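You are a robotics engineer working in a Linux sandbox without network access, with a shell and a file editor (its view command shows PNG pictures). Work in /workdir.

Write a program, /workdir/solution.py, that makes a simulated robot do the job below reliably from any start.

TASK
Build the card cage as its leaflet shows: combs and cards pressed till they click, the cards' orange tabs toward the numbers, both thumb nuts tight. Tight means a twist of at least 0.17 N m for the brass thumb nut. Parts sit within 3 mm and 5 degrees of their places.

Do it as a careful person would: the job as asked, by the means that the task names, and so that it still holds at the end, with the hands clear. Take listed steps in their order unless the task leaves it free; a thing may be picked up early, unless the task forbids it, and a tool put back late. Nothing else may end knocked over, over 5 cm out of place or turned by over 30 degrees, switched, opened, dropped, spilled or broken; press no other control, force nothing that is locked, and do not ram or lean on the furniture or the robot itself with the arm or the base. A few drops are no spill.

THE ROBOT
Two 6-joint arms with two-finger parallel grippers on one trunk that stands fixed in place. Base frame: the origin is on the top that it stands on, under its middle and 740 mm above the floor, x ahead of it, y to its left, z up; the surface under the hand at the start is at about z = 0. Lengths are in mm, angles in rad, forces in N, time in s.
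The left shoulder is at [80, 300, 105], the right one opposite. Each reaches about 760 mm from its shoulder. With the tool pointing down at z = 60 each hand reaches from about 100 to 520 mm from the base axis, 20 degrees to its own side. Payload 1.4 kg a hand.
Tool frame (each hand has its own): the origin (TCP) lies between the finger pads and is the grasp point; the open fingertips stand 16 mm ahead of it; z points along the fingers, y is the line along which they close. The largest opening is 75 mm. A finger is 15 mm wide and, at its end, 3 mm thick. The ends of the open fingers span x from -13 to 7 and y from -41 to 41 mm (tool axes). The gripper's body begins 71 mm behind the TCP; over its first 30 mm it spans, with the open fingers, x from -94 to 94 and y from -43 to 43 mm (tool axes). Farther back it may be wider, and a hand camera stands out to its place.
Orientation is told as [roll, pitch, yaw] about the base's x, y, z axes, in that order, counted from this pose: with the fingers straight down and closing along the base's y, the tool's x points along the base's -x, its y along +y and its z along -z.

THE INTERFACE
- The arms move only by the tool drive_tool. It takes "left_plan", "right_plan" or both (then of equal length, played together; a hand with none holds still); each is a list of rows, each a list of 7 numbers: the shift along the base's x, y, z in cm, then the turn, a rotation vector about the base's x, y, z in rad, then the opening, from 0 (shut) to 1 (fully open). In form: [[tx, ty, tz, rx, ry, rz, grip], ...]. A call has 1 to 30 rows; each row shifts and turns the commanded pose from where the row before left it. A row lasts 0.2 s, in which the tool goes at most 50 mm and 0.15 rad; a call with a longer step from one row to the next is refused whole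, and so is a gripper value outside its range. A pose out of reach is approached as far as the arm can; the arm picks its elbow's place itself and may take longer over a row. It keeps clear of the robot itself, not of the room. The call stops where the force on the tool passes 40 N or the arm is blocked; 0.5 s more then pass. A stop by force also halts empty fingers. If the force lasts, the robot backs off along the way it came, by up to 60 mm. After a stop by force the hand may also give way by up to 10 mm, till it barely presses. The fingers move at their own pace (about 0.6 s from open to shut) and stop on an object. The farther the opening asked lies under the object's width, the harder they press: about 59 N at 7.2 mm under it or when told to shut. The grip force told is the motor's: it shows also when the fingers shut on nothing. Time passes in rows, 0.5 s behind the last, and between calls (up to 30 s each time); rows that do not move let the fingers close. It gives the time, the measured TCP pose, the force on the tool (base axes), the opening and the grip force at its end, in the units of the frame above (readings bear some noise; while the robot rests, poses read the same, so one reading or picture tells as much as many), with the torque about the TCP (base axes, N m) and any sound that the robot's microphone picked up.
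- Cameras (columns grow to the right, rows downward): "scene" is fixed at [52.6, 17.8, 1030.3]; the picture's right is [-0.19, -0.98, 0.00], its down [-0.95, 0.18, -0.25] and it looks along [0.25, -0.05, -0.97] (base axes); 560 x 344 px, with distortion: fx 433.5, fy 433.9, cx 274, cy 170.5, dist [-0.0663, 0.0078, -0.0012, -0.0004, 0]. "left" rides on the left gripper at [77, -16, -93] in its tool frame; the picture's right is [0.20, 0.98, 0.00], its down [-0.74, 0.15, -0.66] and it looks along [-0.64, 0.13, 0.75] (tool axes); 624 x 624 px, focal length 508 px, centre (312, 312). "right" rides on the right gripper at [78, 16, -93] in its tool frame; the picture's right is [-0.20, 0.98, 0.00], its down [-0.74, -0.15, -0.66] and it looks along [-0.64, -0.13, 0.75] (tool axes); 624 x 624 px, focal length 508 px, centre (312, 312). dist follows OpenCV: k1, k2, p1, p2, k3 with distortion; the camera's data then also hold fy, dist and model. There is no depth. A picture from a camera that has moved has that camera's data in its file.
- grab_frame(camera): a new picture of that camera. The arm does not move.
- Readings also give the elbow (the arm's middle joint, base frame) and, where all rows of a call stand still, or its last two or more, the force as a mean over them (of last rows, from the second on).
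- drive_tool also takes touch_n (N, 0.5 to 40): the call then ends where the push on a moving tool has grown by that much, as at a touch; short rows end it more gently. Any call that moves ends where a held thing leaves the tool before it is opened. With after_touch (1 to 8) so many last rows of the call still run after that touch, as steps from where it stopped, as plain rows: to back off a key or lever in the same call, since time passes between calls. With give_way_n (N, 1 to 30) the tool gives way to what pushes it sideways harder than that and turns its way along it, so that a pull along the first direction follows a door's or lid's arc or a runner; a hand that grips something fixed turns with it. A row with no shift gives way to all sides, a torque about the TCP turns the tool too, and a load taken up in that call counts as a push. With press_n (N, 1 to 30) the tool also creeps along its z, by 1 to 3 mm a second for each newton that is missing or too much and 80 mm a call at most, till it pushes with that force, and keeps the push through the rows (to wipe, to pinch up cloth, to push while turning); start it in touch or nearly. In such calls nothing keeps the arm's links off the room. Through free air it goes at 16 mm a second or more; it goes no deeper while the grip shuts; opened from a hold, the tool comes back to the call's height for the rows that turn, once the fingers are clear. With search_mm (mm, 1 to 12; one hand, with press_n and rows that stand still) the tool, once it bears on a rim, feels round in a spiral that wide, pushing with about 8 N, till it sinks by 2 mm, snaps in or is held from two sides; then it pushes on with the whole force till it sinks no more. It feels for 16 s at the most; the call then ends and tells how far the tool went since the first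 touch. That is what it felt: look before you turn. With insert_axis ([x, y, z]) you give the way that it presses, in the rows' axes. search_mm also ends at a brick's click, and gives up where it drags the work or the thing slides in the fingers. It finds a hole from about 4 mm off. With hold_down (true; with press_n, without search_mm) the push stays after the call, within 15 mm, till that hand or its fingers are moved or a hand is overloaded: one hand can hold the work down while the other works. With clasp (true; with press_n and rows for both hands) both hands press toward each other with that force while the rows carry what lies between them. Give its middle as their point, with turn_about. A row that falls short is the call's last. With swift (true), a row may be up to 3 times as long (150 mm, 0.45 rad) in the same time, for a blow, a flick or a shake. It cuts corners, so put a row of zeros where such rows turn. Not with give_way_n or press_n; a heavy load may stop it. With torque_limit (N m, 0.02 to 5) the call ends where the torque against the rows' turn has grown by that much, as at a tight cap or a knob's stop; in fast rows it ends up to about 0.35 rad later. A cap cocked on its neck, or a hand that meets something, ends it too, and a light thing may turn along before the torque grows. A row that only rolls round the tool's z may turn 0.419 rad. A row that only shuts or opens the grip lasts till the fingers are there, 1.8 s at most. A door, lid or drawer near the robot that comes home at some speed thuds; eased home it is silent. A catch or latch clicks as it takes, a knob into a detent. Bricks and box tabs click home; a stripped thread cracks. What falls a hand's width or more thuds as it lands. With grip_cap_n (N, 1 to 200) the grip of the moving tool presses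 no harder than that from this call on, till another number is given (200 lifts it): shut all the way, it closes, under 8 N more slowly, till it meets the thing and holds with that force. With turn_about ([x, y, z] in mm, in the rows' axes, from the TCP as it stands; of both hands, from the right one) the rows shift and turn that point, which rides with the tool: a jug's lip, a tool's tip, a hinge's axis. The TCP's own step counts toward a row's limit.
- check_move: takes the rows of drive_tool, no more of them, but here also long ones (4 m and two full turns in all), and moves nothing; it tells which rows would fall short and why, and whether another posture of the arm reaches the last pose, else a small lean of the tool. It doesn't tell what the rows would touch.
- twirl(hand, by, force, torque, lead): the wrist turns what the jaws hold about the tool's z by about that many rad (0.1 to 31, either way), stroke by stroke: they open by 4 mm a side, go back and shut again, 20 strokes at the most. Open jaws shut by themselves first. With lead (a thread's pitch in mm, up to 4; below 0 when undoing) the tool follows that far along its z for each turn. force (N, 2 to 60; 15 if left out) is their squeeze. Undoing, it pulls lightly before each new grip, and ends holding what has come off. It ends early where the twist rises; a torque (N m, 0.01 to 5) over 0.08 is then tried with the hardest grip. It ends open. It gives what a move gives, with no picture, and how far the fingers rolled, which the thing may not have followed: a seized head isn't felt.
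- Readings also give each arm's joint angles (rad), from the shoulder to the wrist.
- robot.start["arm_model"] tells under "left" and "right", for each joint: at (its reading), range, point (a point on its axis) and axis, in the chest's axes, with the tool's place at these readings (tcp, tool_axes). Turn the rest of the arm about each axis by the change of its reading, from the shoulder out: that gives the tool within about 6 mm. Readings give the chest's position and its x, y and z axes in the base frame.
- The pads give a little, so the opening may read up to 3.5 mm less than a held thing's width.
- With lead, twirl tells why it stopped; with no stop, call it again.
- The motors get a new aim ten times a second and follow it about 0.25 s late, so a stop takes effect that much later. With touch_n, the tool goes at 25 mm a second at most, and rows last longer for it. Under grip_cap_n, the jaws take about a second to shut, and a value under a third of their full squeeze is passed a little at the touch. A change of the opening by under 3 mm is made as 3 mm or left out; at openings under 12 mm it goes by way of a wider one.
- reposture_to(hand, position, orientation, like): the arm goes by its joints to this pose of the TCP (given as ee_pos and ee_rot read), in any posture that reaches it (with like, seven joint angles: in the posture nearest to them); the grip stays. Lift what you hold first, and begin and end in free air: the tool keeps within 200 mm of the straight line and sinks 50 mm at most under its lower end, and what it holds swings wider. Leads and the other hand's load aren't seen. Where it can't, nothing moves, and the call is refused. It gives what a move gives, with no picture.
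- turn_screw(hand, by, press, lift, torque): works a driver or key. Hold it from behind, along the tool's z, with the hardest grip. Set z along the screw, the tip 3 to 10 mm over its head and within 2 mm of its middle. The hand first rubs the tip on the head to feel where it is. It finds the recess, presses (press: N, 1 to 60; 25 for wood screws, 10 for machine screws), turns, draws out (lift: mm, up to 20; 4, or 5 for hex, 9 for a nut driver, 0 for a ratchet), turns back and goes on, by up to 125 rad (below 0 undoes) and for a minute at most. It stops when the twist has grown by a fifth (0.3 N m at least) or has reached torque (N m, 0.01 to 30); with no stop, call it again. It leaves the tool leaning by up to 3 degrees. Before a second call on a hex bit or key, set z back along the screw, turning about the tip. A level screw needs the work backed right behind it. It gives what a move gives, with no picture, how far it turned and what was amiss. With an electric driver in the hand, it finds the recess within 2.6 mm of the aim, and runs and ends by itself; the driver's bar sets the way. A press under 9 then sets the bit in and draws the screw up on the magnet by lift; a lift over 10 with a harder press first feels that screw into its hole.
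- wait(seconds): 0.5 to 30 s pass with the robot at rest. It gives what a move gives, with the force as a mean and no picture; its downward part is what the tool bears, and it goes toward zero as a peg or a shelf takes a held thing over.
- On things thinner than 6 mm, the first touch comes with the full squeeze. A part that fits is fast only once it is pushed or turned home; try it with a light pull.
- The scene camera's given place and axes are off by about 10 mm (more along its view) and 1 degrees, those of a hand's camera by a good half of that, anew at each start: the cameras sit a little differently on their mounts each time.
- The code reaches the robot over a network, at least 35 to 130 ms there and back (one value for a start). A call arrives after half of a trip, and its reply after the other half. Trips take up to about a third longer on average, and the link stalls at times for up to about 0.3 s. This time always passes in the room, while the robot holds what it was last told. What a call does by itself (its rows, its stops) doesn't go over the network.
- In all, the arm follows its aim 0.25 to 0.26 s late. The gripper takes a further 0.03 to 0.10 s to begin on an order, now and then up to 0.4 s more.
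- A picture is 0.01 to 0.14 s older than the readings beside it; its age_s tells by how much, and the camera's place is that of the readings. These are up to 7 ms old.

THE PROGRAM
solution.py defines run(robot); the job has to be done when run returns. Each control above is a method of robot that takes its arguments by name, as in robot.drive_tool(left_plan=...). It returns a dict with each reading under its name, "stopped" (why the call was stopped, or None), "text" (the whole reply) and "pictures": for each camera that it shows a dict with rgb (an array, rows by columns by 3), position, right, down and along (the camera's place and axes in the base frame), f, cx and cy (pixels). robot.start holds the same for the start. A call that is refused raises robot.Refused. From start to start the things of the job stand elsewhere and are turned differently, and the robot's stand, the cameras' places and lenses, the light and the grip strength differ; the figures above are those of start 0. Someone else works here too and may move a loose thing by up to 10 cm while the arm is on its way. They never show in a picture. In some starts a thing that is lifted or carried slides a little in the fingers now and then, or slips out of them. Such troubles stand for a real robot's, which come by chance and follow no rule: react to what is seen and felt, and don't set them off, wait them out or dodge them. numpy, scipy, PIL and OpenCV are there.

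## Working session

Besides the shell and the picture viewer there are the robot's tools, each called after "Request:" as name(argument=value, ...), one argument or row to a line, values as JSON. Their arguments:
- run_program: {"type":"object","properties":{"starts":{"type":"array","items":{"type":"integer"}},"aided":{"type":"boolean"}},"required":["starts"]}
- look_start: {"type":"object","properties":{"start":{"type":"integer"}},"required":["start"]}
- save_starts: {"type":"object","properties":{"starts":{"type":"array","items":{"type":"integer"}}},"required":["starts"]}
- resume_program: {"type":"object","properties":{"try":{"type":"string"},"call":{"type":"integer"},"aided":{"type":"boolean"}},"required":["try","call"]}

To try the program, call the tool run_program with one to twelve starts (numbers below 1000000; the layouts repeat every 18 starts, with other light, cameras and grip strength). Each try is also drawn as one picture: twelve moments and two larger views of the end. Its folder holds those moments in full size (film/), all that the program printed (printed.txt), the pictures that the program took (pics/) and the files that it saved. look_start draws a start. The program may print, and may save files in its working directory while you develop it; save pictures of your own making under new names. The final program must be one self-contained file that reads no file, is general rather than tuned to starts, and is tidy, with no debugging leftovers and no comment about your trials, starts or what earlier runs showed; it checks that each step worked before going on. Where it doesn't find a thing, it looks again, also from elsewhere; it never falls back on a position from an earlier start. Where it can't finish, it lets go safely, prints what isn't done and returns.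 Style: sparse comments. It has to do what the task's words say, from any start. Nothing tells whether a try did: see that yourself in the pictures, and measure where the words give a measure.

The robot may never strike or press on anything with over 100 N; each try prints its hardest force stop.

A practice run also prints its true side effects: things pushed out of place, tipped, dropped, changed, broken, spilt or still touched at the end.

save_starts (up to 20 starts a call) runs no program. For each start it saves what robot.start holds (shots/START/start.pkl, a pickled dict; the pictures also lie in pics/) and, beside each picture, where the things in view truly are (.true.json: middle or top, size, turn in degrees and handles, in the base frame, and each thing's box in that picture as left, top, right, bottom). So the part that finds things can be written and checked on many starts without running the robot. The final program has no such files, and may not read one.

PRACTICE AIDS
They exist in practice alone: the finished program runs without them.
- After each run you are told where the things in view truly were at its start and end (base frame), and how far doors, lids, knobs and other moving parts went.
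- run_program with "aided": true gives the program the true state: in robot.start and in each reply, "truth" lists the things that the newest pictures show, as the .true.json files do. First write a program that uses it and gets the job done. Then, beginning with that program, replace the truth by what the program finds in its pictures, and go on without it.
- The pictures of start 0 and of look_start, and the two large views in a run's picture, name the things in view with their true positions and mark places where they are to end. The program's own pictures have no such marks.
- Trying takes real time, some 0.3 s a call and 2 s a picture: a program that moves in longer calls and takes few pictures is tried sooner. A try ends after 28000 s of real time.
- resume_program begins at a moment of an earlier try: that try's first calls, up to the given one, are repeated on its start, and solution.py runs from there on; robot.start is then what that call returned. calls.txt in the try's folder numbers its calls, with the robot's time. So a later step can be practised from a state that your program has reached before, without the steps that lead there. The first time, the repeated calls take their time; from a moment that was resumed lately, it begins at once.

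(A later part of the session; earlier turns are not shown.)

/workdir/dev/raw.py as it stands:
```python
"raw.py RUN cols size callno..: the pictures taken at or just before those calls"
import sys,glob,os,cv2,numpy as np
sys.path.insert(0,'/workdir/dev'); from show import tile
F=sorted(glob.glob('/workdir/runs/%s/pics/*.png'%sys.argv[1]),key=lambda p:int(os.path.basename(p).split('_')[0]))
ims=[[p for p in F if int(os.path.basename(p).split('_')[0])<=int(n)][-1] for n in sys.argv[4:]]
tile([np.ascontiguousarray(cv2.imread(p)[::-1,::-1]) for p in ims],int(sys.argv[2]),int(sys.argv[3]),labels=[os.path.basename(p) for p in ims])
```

View /workdir/tmp/b1.png

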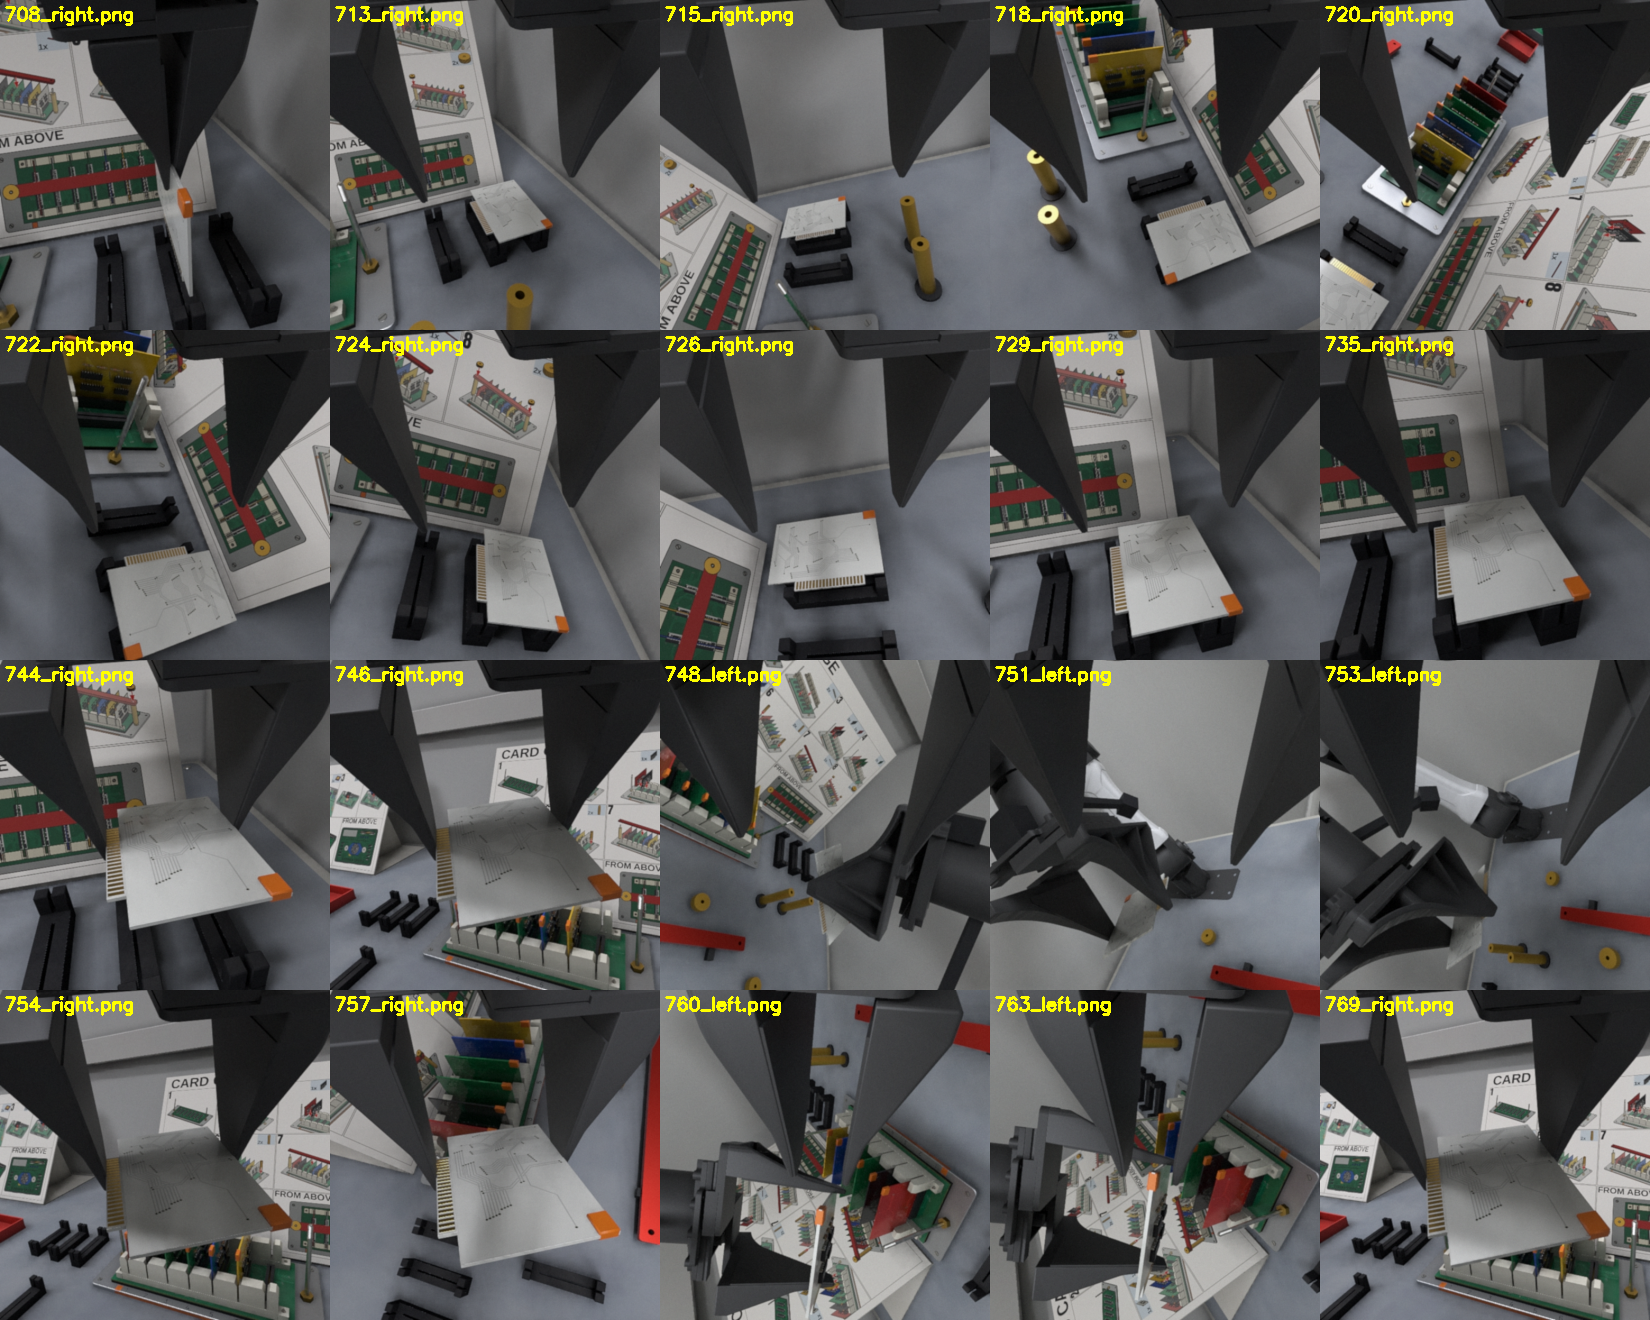

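View /workdir/tmp/b2.png

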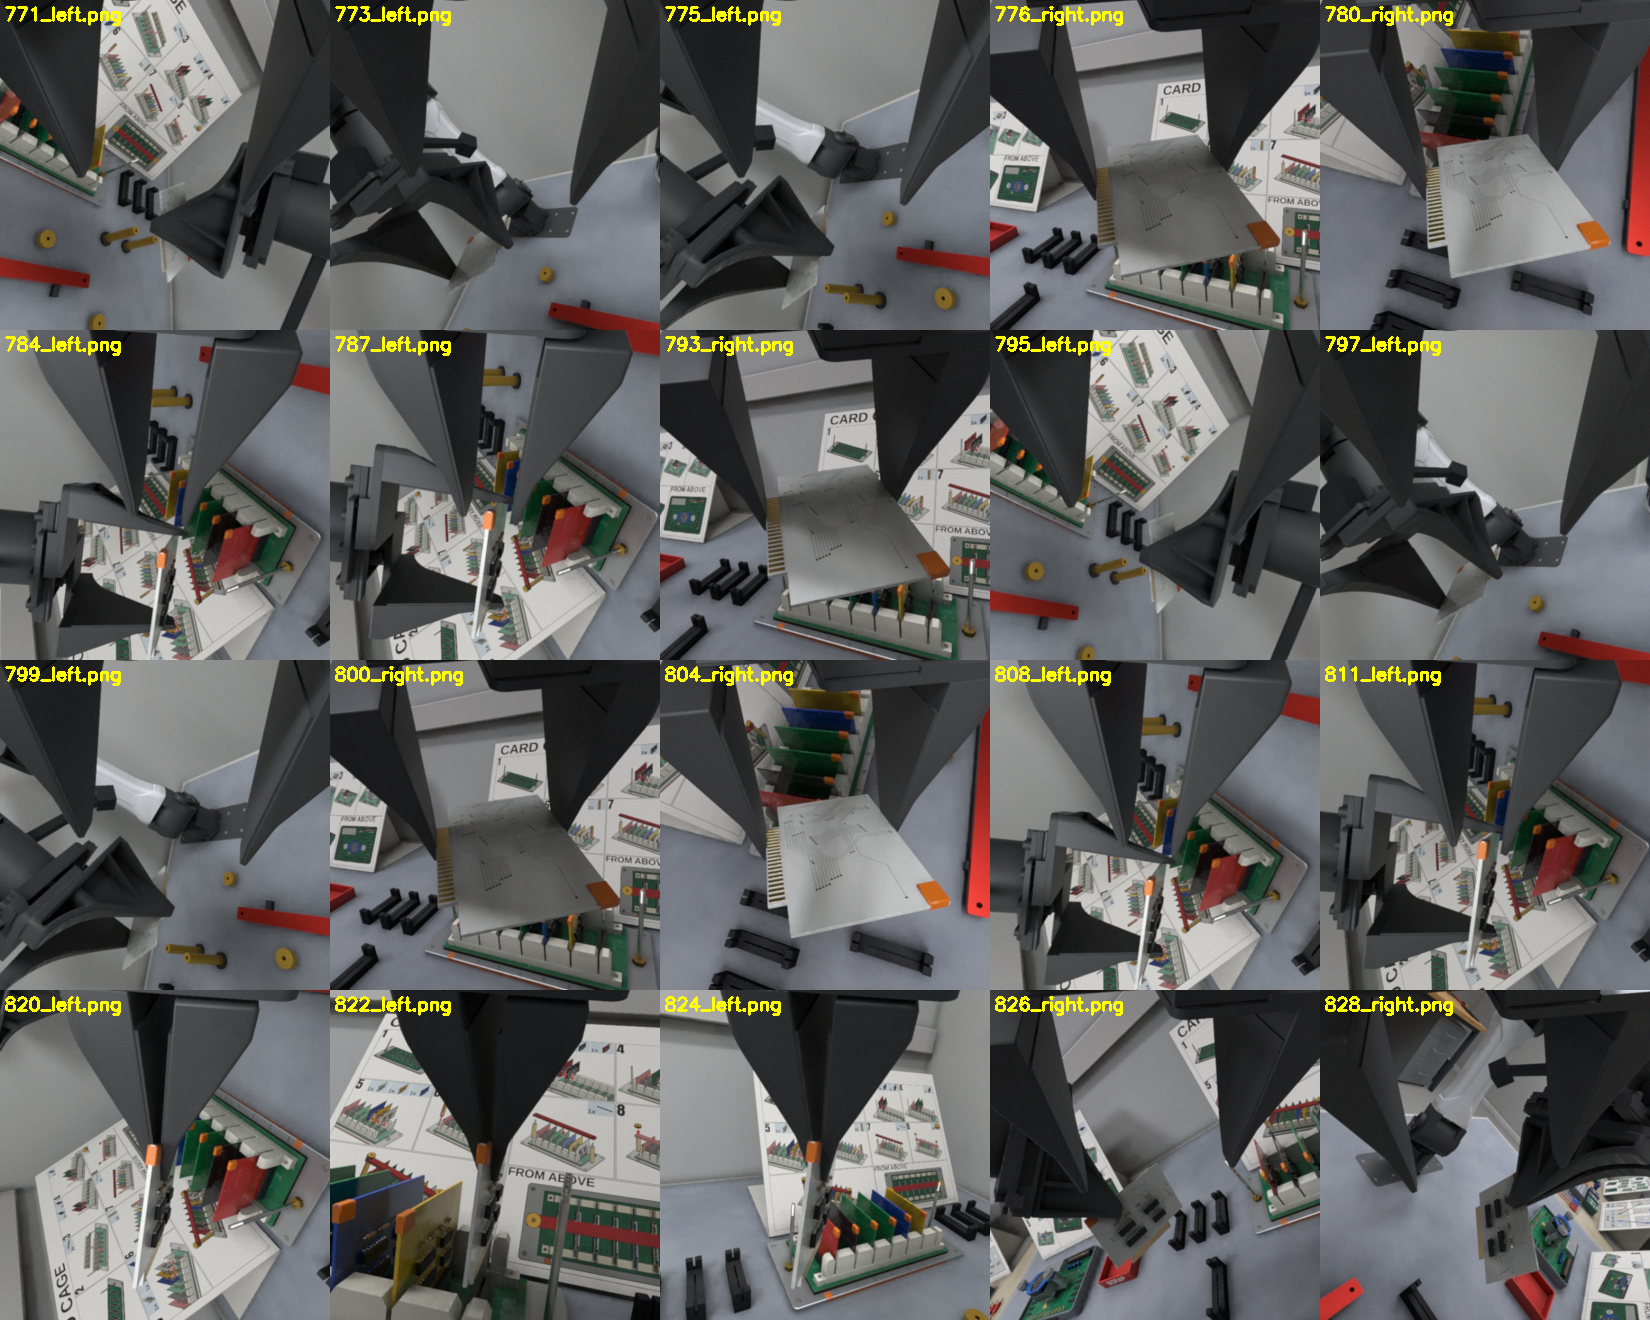

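View /workdir/tmp/b3.png

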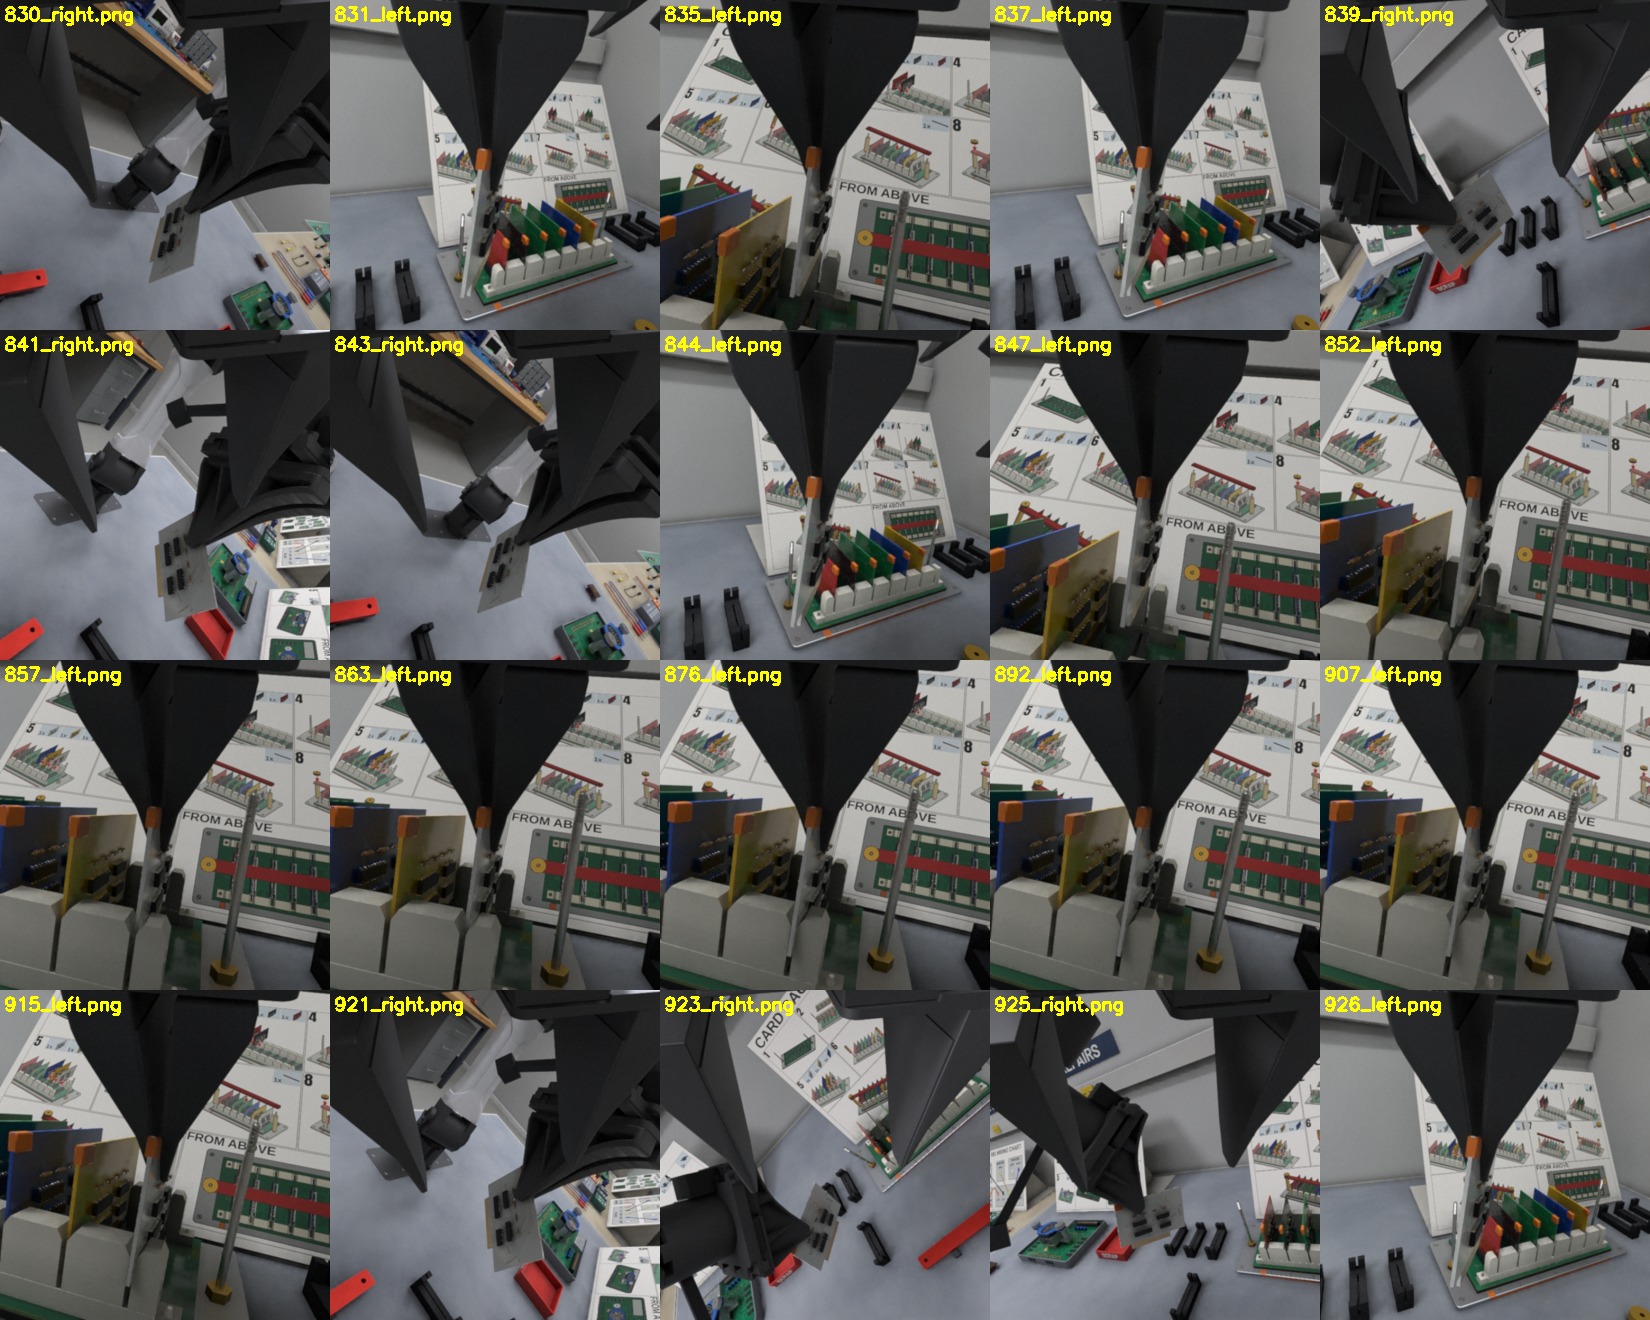

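```bash
cd /workdir && python3 dev/raw.py 065_start211 4 400 930 932 934 936 937 953 955 957 959 960 979 981 983 985 986 && for n in 847_left 852_left 857_left 863_left 876_left 892_left 907_left 915_left 919_left 926_left 930_left 937_left 953_left 960_left 979_left 986_left; do echo $n $(cat runs/065_start211/pics/$n.json | cut -c1-170); done; cat lib/k_plan.py
```

```text
847_left {"position": [272.0, -173.2, 131.8], "right": [-0.1619, 0.9645, -0.2085], "down": [-0.0107, 0.2096, 0.9777], "along": [0.9867, 0.1605, -0.0236], "f": 507.8, "cx": 312.0,
852_left {"position": [274.4, -172.2, 124.5], "right": [-0.1723, 0.9607, -0.2173], "down": [0.0238, 0.2246, 0.9741], "along": [0.9847, 0.1627, -0.0616], "f": 507.8, "cx": 312.0, "
857_left {"position": [274.5, -172.0, 106.1], "right": [-0.1728, 0.9596, -0.2217], "down": [0.0184, 0.2282, 0.9734], "along": [0.9848, 0.1641, -0.0571], "f": 507.8, "cx": 312.0, "
863_left {"position": [274.8, -172.5, 104.7], "right": [-0.1714, 0.9615, -0.2148], "down": [0.0093, 0.2196, 0.9755], "along": [0.9852, 0.1652, -0.0466], "f": 507.8, "cx": 312.0, "
876_left {"position": [272.6, -173.8, 113.7], "right": [-0.2019, 0.9508, -0.2349], "down": [0.0842, 0.2558, 0.9631], "along": [0.9758, 0.1748, -0.1317], "f": 507.8, "cx": 312.0, "
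892_left {"position": [272.8, -173.5, 114.6], "right": [-0.2022, 0.9485, -0.2439], "down": [0.0858, 0.2653, 0.9603], "along": [0.9756, 0.1733, -0.135], "f": 507.8, "cx": 312.0, "c
907_left {"position": [271.1, -172.5, 113.3], "right": [-0.1937, 0.948, -0.2524], "down": [0.0764, 0.271, 0.9595], "along": [0.9781, 0.1667, -0.125], "f": 507.8, "cx": 312.0, "cy"
915_left {"position": [272.2, -172.9, 113.8], "right": [-0.1976, 0.9479, -0.2498], "down": [0.0808, 0.2697, 0.9595], "along": [0.977, 0.1695, -0.1299], "f": 507.8, "cx": 312.0, "c
919_left {"position": [142.9, 164.2, 263.1], "right": [0.4033, 0.9086, -0.1087], "down": [0.2851, -0.0118, 0.9584], "along": [0.8696, -0.4175, -0.2639], "f": 507.8, "cx": 312.0, "
926_left {"position": [143.1, 163.9, 263.4], "right": [0.4038, 0.9083, -0.1095], "down": [0.284, -0.0107, 0.9588], "along": [0.8697, -0.4182, -0.2623], "f": 507.8, "cx": 312.0, "c
930_left {"position": [144.5, 163.2, 263.8], "right": [0.4113, 0.9044, -0.1138], "down": [0.286, -0.0094, 0.9582], "along": [0.8655, -0.4266, -0.2625], "f": 507.8, "cx": 312.0, "c
937_left {"position": [144.7, 163.0, 263.9], "right": [0.4116, 0.9042, -0.1142], "down": [0.2854, -0.0089, 0.9584], "along": [0.8656, -0.427, -0.2617], "f": 507.8, "cx": 312.0, "c
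953_left {"position": [144.0, 164.4, 263.3], "right": [0.4191, 0.9008, -0.1138], "down": [0.2868, -0.0123, 0.9579], "along": [0.8615, -0.434, -0.2636], "f": 507.8, "cx": 312.0, "c
960_left {"position": [144.0, 164.5, 263.1], "right": [0.4184, 0.9012, -0.1138], "down": [0.2868, -0.0121, 0.9579], "along": [0.8618, -0.4333, -0.2636], "f": 507.8, "cx": 312.0, "
979_left {"position": [144.8, 163.3, 264.7], "right": [0.4223, 0.9012, -0.098], "down": [0.2652, -0.0194, 0.964], "along": [0.8668, -0.433, -0.2472], "f": 507.8, "cx": 312.0, "cy"
986_left {"position": [144.7, 163.3, 264.6], "right": [0.422, 0.9013, -0.0986], "down": [0.2648, -0.0185, 0.9642], "along": [0.8671, -0.4329, -0.2464], "f": 507.8, "cx": 312.0, "c
# ---------------------------------------------------------------- planning holds

# An arm with its tool's pose G in a part's frame. The fingers open by `spare` beyond the part's width, and come
# in at G @ askew where they cannot come in squarely.
Hold = collections.namedtuple('Hold', 'cost arm G width spare askew', defaults=[np.eye(4)])
Way = collections.namedtuple('Way', 'cost first meeting last')
APPROACH, LIFT, HAND_OVER = 45, 40, 3.
EDGEWISE = 50  # a wider grip holds a card by its edges
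SLANT = .55  # a grip that leans more cocks what it presses
FORK = 12  # the opening with which the fingers shove a nut
FINGERTIP = np.array([.5, 0, 16])
PAD = box(np.linspace(-5, 6, 6), [0], np.arange(18.5, 4, -1))


def back(tool, by):
    return moved(tool, -by * tool[:3, 2])


def lean(tool):
    return np.arccos(np.clip(-tool[2, 2], -1, 1))


def ease(arm, poses, least=.03):
    """The cost and the postures of some tool poses; None if one is out of reach."""
    qs = []
    for M in poses:
        qs.append(arm.solve(M))
        if leeway(qs[-1]) < least:
            return None
    return .03 / (min(map(leeway, qs)) + .02) + .1 * qs[0][5] ** 2 + .3 * qs[0][4] ** 2, qs


def tightness(room):
    return 4 / max(room, .1) ** 1.2


def room_for(arm, part, qs, width):
    return arm.clearance(qs, width, ignore=[part], other=(PARK[arm.other.side], 75))[:, :2].min()


def best_hold(arm, part, M, grasp, rise, spares, askew=np.eye(4)):
    """The best way for an arm to hold a part at M by a grasp, under any of the part's likenesses; or None."""
    options, best = [], None
    for like in part.kind.likes:
        tool = M @ like @ grasp.G @ askew
        if tool[2, 2] < -.3 and (way := ease(arm, [tool, moved(tool, rise * UP), back(tool, APPROACH)])):
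            unlike = [norm(gap(tool, missed) / (60, 60, 60, 1, 1, 1)) for by, missed in part.misses if by is arm]
            options.append((way[0] + 1.5 * ramp(np.array(unlike), 1.2, .3).sum(), way[1], like @ grasp.G))
    for cost, qs, G in sorted(options, key=first):
        for spare in spares:
            if best and best.cost <= cost + tightness(spare / 2 + 1):
                break
            balls = carried(M @ G @ askew, hand_balls(grasp.width + spare))
            if (balls[:, 2] - balls[:, 3]).min() > .2 and room_for(arm, part, qs[:1], grasp.width + spare) > 1:
                room = room_for(arm, part, [*qs, (qs[0] + qs[2]) / 2], grasp.width + spare)
                room = min(room, *(room_for(arm, part, qs[:1], grasp.width + k * spare) + 2 for k in (0, .5)))
                berth = arm.berth(qs[0], grasp.width + spare, (PARK[arm.other.side], 75))
                total = cost + tightness(min(room, spare / 2 + 1)) + 1.5 * ramp(berth, 36, 8)
                if room > 1 and (not best or total < best.cost):
                    best = Hold(total, arm, G, grasp.width, spare, askew)
    return best and best._replace(cost=best.cost + grasp.cost)


def stand_of(cell, part):
    return next((thing for thing in cell.things if thing.name == 'stand' and norm(gap(thing.M, part.M)[:3]) < 10), None)


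def rise(cell, part):
    """How far a part has to be lifted to be free."""
    x, y, z = np.abs(at(inv(cell.cage.M), part.M[:3, 3]))
    pinned = part.kind is PILLARS and x < 5 and abs(y - STUD_Y) < 5
    return max(LIFT, (STUD_TOP + 12 - z) * pinned)


def bite(shape, G, width):
    """How far both pads reach over the faces that they are to hold."""
    reaches = []
    for side in (Y, -Y):
        touch, foul = (shape.contains(at(G, PAD + side * (width / 2 + beyond))) for beyond in (-.6, 1.5))
        if foul.any() or not touch.any() or abs(PAD[touch, 0].mean() - FINGERTIP[0]) > 3:
            return -np.inf
        reaches.append(FINGERTIP[2] - PAD[touch, 2].min())
    return min(reaches)


def improvised(part, count):
    """Grasps varied at random, each with a skew; the soundest first."""
    bases, options = [*part.kind.grasps, *part.kind.makeshifts], []
    for k in RNG.integers(len(bases), size=count):
        cost, G, width = bases[k]
        slide, depth, pitch, skew = RNG.normal(0, (14, 9, .4, .4)) * RNG.random(4) ** (1, 1, .5, .7)
        G = G @ T(p=[slide, 0, -abs(depth)]) @ pivot(Ry(pitch), FINGERTIP)
        askew = pivot(Rx(skew), np.array([0, -np.sign(skew) * width / 2, 13]))
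        if abs(skew) < .7 and any((part.M @ like @ G @ askew)[2, 2] < -.3 for like in part.kind.likes):
            reach = bite(part.shape, G, width) + 6 * (width > EDGEWISE)
            cost += 1.5 * pitch ** 2 + 5 * skew ** 2 + 6 * ramp(reach, 10, 3) ** 2
            cost += RNG.random() * (.2 + len(part.misses))
            if width > EDGEWISE:
                G, askew = G @ askew, np.eye(4)
            if reach > 4:
                options.append((Grasp(cost, G, width), askew))
    return sorted(options, key=lambda option: option[0].cost)


def ways_to_take(cell, part, effort=1):
    """Holds by which a part can be picked up, the best first; where no usual one is good, it improvises."""
    def holds(grasp, askew=np.eye(4)):
        spares = [spare for spare in (24, 14, 11, 8) if 25 * abs(askew[2, 1]) + 5 < spare < 75 - grasp.width]
        return filter(None, (best_hold(arm, part, part.M, grasp, height, spares, askew) for arm in cell.arms))

    options, height, loose = list(part.kind.grasps), rise(cell, part), not stand_of(cell, part)
    if loose:
        options += part.kind.makeshifts
        tips = box([0], (-30, 30), [16])
        options += [grasp for grasp in part.kind.skims if at(part.M @ grasp.G, tips)[:, 2].max() < 8]
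    ways = [hold for grasp in options for hold in holds(grasp)]
    if loose and min(map(first, ways), default=np.inf) > 2.5 - .5 * len(part.misses):
        for grasp, askew in improvised(part, effort * 12000 // len(part.kind.likes)):
            if len(ways) < 20 or grasp.cost < sorted(map(first, ways))[10]:
                ways += holds(grasp, askew)
    return sorted(ways, key=first)[:60]


def paths_out(cell, part):
    """Paths, as shifts, along which a fallen part can slide to roomy places; the most promising first."""
    steps = np.arange(-32, 33) * 8.
    shifts = box(steps, steps, [0])
    points = at(part.M, np.vstack([part.shape.balls[::3, :3], part.shape.skin[0][::3]]))
    loose = [thing for thing in cell.things if thing.kind is NUTS and not thing.done]
    boxes = cell.boxes([part, *loose])
    nuts = [(nut.M @ M, half) for nut in loose if nut is not part for M, half in NUT.bulk]

    def rooms(points, boxes):
        return np.array([box_distances(np.c_[point + shifts, np.full(len(shifts), 3)], boxes) for point in points])

    def rubs(boxes):
        room = rooms(points + 4 * UP, boxes)
        return np.maximum(np.minimum(room[:, [len(shifts) // 2]], 0) - room - .5, 0).max(0)

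    room = rooms(np.minimum(points, [np.inf, np.inf, 4]), boxes + nuts).min(0)
    toll = 1 + 6 * rubs(boxes) + (.4 * rubs(nuts) if nuts else 0) + ramp(room, 15, 0)
    toll += sum(40 * ramp(norm((part.centre + shifts - snag)[:, :2]), 16, 8) for snag in part.snags)
    toll *= RNG.uniform(.8, 1.2, len(toll))
    links = cKDTree(shifts).sparse_distance_matrix(cKDTree(shifts), 12).tocsr().multiply(toll)
    costs, before = dijkstra(links, indices=len(shifts) // 2, return_predecessors=True)
    costs += 600 * ramp(room, 4, -4) - 5 * np.minimum(room, 30) + 1e4 * (norm(shifts) < 20)
    costs += 600 * ramp(rooms([part.centre * (1, 1, 0) + 130 * UP], boxes)[0], 70, 30)
    reach = norm(np.abs(part.centre + shifts)[:, :2] - (80, 300))
    costs += 5 * np.maximum(np.abs(reach - 310) - 90, 0)
    for _ in range(50):
        path = [costs.argmin()]
        costs[norm(shifts - shifts[path[0]]) < 20] = np.inf
        for _ in range(100):
            path += [before[path[-1]]] * int(before[path[-1]] >= 0)
        yield shifts[path[::-1]]


def passable(arm, part, tools, width):
    """The first of some tool poses, as far as an arm can follow them and rise from them."""
    def free(tool):
        way = ease(arm, [tool, moved(tool, LIFT * UP)])
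        return way and room_for(arm, part, way[1], width) > 1

    return list(itertools.takewhile(free, tools))


def way_to_drag(cell, part):
    """An arm and the tool poses through which its shut fingers, pressed on a part, draw it into the open; or None."""
    def promise(path):
        M, flat = part.M, min((rest @ like for rest in part.kind.lies for like in part.kind.likes),
                              key=lambda N: -N[2, :3] @ part.M[2, :3])
        flat = T(Rz(gap(M, flat)[5])) @ flat
        part.M = moved(flat, (part.centre + path[-1] - at(flat, part.shape.middle)) * (1, 1, 0))
        cost, part.M = min(map(first, ways_to_take(cell, part, 0)), default=9), M
        return cost < 3

    paths, starts, options = list(paths_out(cell, part)), [], []
    path = next(filter(promise, paths), paths[0])
    for point in at(part.M, RNG.permutation(part.shape.skin[0])[:20]):
        spot = point + (part.centre - point) * min(1, .1 + 12 / norm(part.centre - point)) + 200 * UP
        drop, covered = (cast(things, spot, -UP[None])[0][0] for things in ([(part.shape, part.M)], cell.scenery(part)))
        for arm in cell.arms * 70 * int(drop < covered):
            turn, tilt, roll = RNG.uniform((-PI, 0, -PI), (PI, .95, PI))
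            tool = T(Rz(turn) @ DOWN @ Ry(tilt) @ Rz(roll), spot - (drop - 3) * UP) @ T(p=-FINGERTIP)
            if (way := ease(arm, [tool, moved(tool, LIFT * UP)])) and (room := room_for(arm, part, way[1], 0)) > 1:
                lever = norm((spot - part.centre)[:2])
                cost = way[0] + lean(tool) + tightness(room) + .02 * lever / (1 + len(part.snags))
                starts.append((cost + .3 * len(part.snags) * RNG.random(), arm, tool))
    for cost, arm, tool in sorted(starts, key=first)[:80]:
        tools = passable(arm, part, [moved(tool, shift) for shift in path], 0)
        options += [(cost - 8 * len(tools) / len(path), arm, tools)] * (len(tools) > 2)
        if len(tools) == len(path):
            break
    return min(options, key=first)[1:] if options else None


def way_to_shove(cell, nut):
    """An arm and the tool poses through which its fingers, a little apart, shove a nut into the open; or None."""
    M, options = nut.M, []
    for turn in turns(24):
        shifts = np.arange(-24, 100, 8)[:, None] * Rz(turn)[:, 0]
        rooms = box_distances(np.c_[nut.centre + shifts[3:], np.full(len(shifts) - 3, 6)], cell.boxes([nut]))
        nut.M = moved(M, shifts[-1])
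        hardship, nut.M = min(map(first, ways_to_take(cell, nut, 0)), default=9), M
        for arm in cell.arms * 60 * int(rooms.min() > min(6, rooms[0] - 1)):
            stray, skew, pitch = RNG.uniform((-.3, -.6, -.9), (.3, .6, .7))
            R = Rz(turn + stray + PI * RNG.integers(2)) @ DOWN @ Rx(skew) @ Ry(pitch)
            tools = [T(R, nut.centre * (1, 1, 0) + shift + 4 * UP) @ T(p=-FINGERTIP) for shift in shifts]
            way = ease(arm, [moved(tools[0], height * UP) for height in (0, 15, LIFT)])
            if way and (room := room_for(arm, None, way[1], FORK)) > 1:
                berth = arm.berth(way[1][0], FORK, (PARK[arm.other.side], 75))
                cost = way[0] + tightness(room) + 1.5 * ramp(berth, 36, 8) + hardship + RNG.random()
                options.append((cost, arm, tools))
    ways = [(cost, arm, passable(arm, nut, tools, FORK)) for cost, arm, tools in sorted(options, key=first)[:30]]
    ways = [(cost - .6 * len(tools), arm, tools) for cost, arm, tools in ways if len(tools) > 5]
    return min(ways, key=first)[1:] if ways else None


@functools.cache
def meeting_poses(side):
    places = RNG.uniform((170, -150, 150), (340, 150, 320), (8000, 3))
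    poses = map(T, Rotation.random(8000, RNG).as_matrix(), places)
    return [(slack, M) for M in poses if (slack := leeway(ik(side, M))) > .12]


def meeting(part, giver, taker):
    """A posture of the giver in which the other arm can take a part over, and that arm's hold; or None."""
    def hand(hold, G, away):
        return carried(back(G, away), hand_balls(hold.width + 20))

    def apart(G, stages):
        return min(ball_distance(hand(giver, giver.G, a), hand(taker, G, b)) for a, b in stages)

    options = [(apart(G, [(0, 0)]), G) for G in (like @ taker.G for like in part.kind.likes)]
    for room, G in sorted(options, key=first, reverse=True)[:2]:
        if room < 7 or apart(G, [(0, 20), (0, APPROACH), (20, 0), (APPROACH, 0)]) < 7:
            continue
        step = inv(giver.G) @ G
        ranked = []
        for slack, M in meeting_poses(giver.arm.side):
            if (theirs := leeway(ik(taker.arm.side, M @ step))) > .1:
                upward, fall = (M @ step @ taker.arm.mount)[2, 2], (M[0, 3] + M[2, 3]) / 1500
                ranked.append((min(slack, theirs) - .15 * upward - fall + .3 * len(part.misses) * RNG.random(), M))
        for _, M in sorted(ranked, key=first, reverse=True)[:20]:
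            mine, theirs = (ease(hold.arm, [N, back(N, APPROACH)], .1) for hold, N in ((giver, M), (taker, M @ step)))
            if not mine or not theirs:
                continue
            a, b = mine[1][0], theirs[1][0]
            alone = giver.arm.clearance(mine[1], giver.width, (part.shape, giver.G), [part], (PARK[taker.arm.side], 75))
            rooms = [taker.arm.clearance(theirs[1], taker.width + 20, None, [part], (a, giver.width), 60).min(),
                     giver.arm.clearance(mine[1], giver.width + 20, None, [part], (b, taker.width), 60).min()]
            if alone.min() > 20 and min(rooms) > 6:
                return a, taker._replace(G=G, spare=20)
    return None


def first_holds(cell, part):
    arm = cell.holder(part)
    return [arm.hold._replace(cost=0, G=arm.G)] if arm else ways_to_take(cell, part)


def plan(cell, part, starts, goal):
    """The cheapest way of a part from one of some holds to a pose, with at most two hand-overs; or None."""
    def ending(arm, grasp):
        hold = best_hold(arm, part, goal, grasp, part.kind.stages[0][0] + 10, (12, 7))
        slanting = hold and part.kind.clicks and lean(goal @ hold.G) > SLANT
        return hold._replace(cost=hold.cost + .5 + 6 * part.started) if slanting else hold

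    def met(a, b):
        key = a.arm, id(a.G), id(b.G)
        if key not in known:
            known[key] = meeting(part, a, b)
        return known[key]

    known = {}
    ways = [(a.cost + b.cost, [a, b]) for a in starts if (b := ending(a.arm, Grasp(0, a.G, a.width)))]
    if starts and min(map(first, ways), default=np.inf) > HAND_OVER + starts[0].cost:
        ends = sorted(filter(None, (ending(arm, grasp) for arm in cell.arms for grasp in part.kind.grasps)), key=first)
        ways += [(a.cost + HAND_OVER + b.cost, [a, b, b]) for a in starts for b in ends if a.arm is not b.arm]
        for arm in cell.arms:
            ways += [(a.cost + 2 * HAND_OVER + grasp.cost + b.cost, [a, Hold(0, arm.other, *grasp[1:], 20), b, b])
                     for a in [a for a in starts if a.arm is arm][:12] for grasp in part.kind.grasps
                     for b in [b for b in ends if b.arm is arm][:12]]
    for cost, holds in sorted(ways, key=first):
        if all(met(a, b) for a, b in zip(holds[:-2], holds[1:])):
            return Way(cost, holds[0], met(*holds[:2]) if len(holds) > 2 else None, holds[-1])
    return None


def free_places(cell, part, rests):
    """Poses for a part that rests on the bare table in one of some ways, the roomiest and handiest first."""
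    boxes = cell.boxes([part])
    poses = [T(Rz(turn), spot) @ rest for spot in box(np.arange(160, 350, 20), np.arange(-300, 200, 20), [0])
             for rest in rests for turn in ([0] if part.kind is NUTS else turns(4))]
    rooms = [box_distances(carried(M, part.shape.balls[::3]), boxes).min() for M in poses]
    ranked = [(.1 * norm(M[:2, 3] - (270, -100)) - min(room, 45), M) for M, room in zip(poses, rooms) if room > 12]
    return [M for _, M in sorted(ranked, key=first)[:60]]


def hemmed_in(cell, part):
    """Whether a part would be hard to pick up beside the built cage."""
    things = cell.things
    cell.things = [thing for thing in things if thing.kind in (None, TRAYS, RESTS, NUTS)]
    cell.things += [Thing(name, shape, cell.cage.M @ seat) for name, shape, kind, seat in STEPS if kind is not NUTS]
    cost = min(map(first, ways_to_take(cell, part)), default=np.inf)
    cell.things = things
    return cost


def turning_holds(cell, nut):
    """The holds, all round a nut on its stud, through which one arm can best turn it clockwise."""
    options = []
    for arm, grasp in itertools.product(cell.arms, NUTS.grasps):
        holds = []
        for turn in -turns(48):
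            G = T(Rz(turn)) @ grasp.G
            way = ease(arm, [nut.M @ G, moved(nut.M @ G, 8 * UP), back(nut.M @ G, 25)], .07)
            free = way and room_for(arm, nut, way[1][:1], grasp.width + 12) > 2
            holds.append(Hold(way[0] + grasp.cost, arm, G, grasp.width, 12) if free else None)
        for k, n in itertools.product(range(48), (4, 6, 8, 11, 14, 17)):
            run = (holds + holds)[k:k + n]
            if all(run) and ease(arm, [back(nut.M @ run[0].G, APPROACH)]):
                options.append((np.mean([hold.cost for hold in run]) + 10 / n, run))
    if not options:
        raise Trouble('no arm can turn it')
    return min(options, key=first)[1]
```

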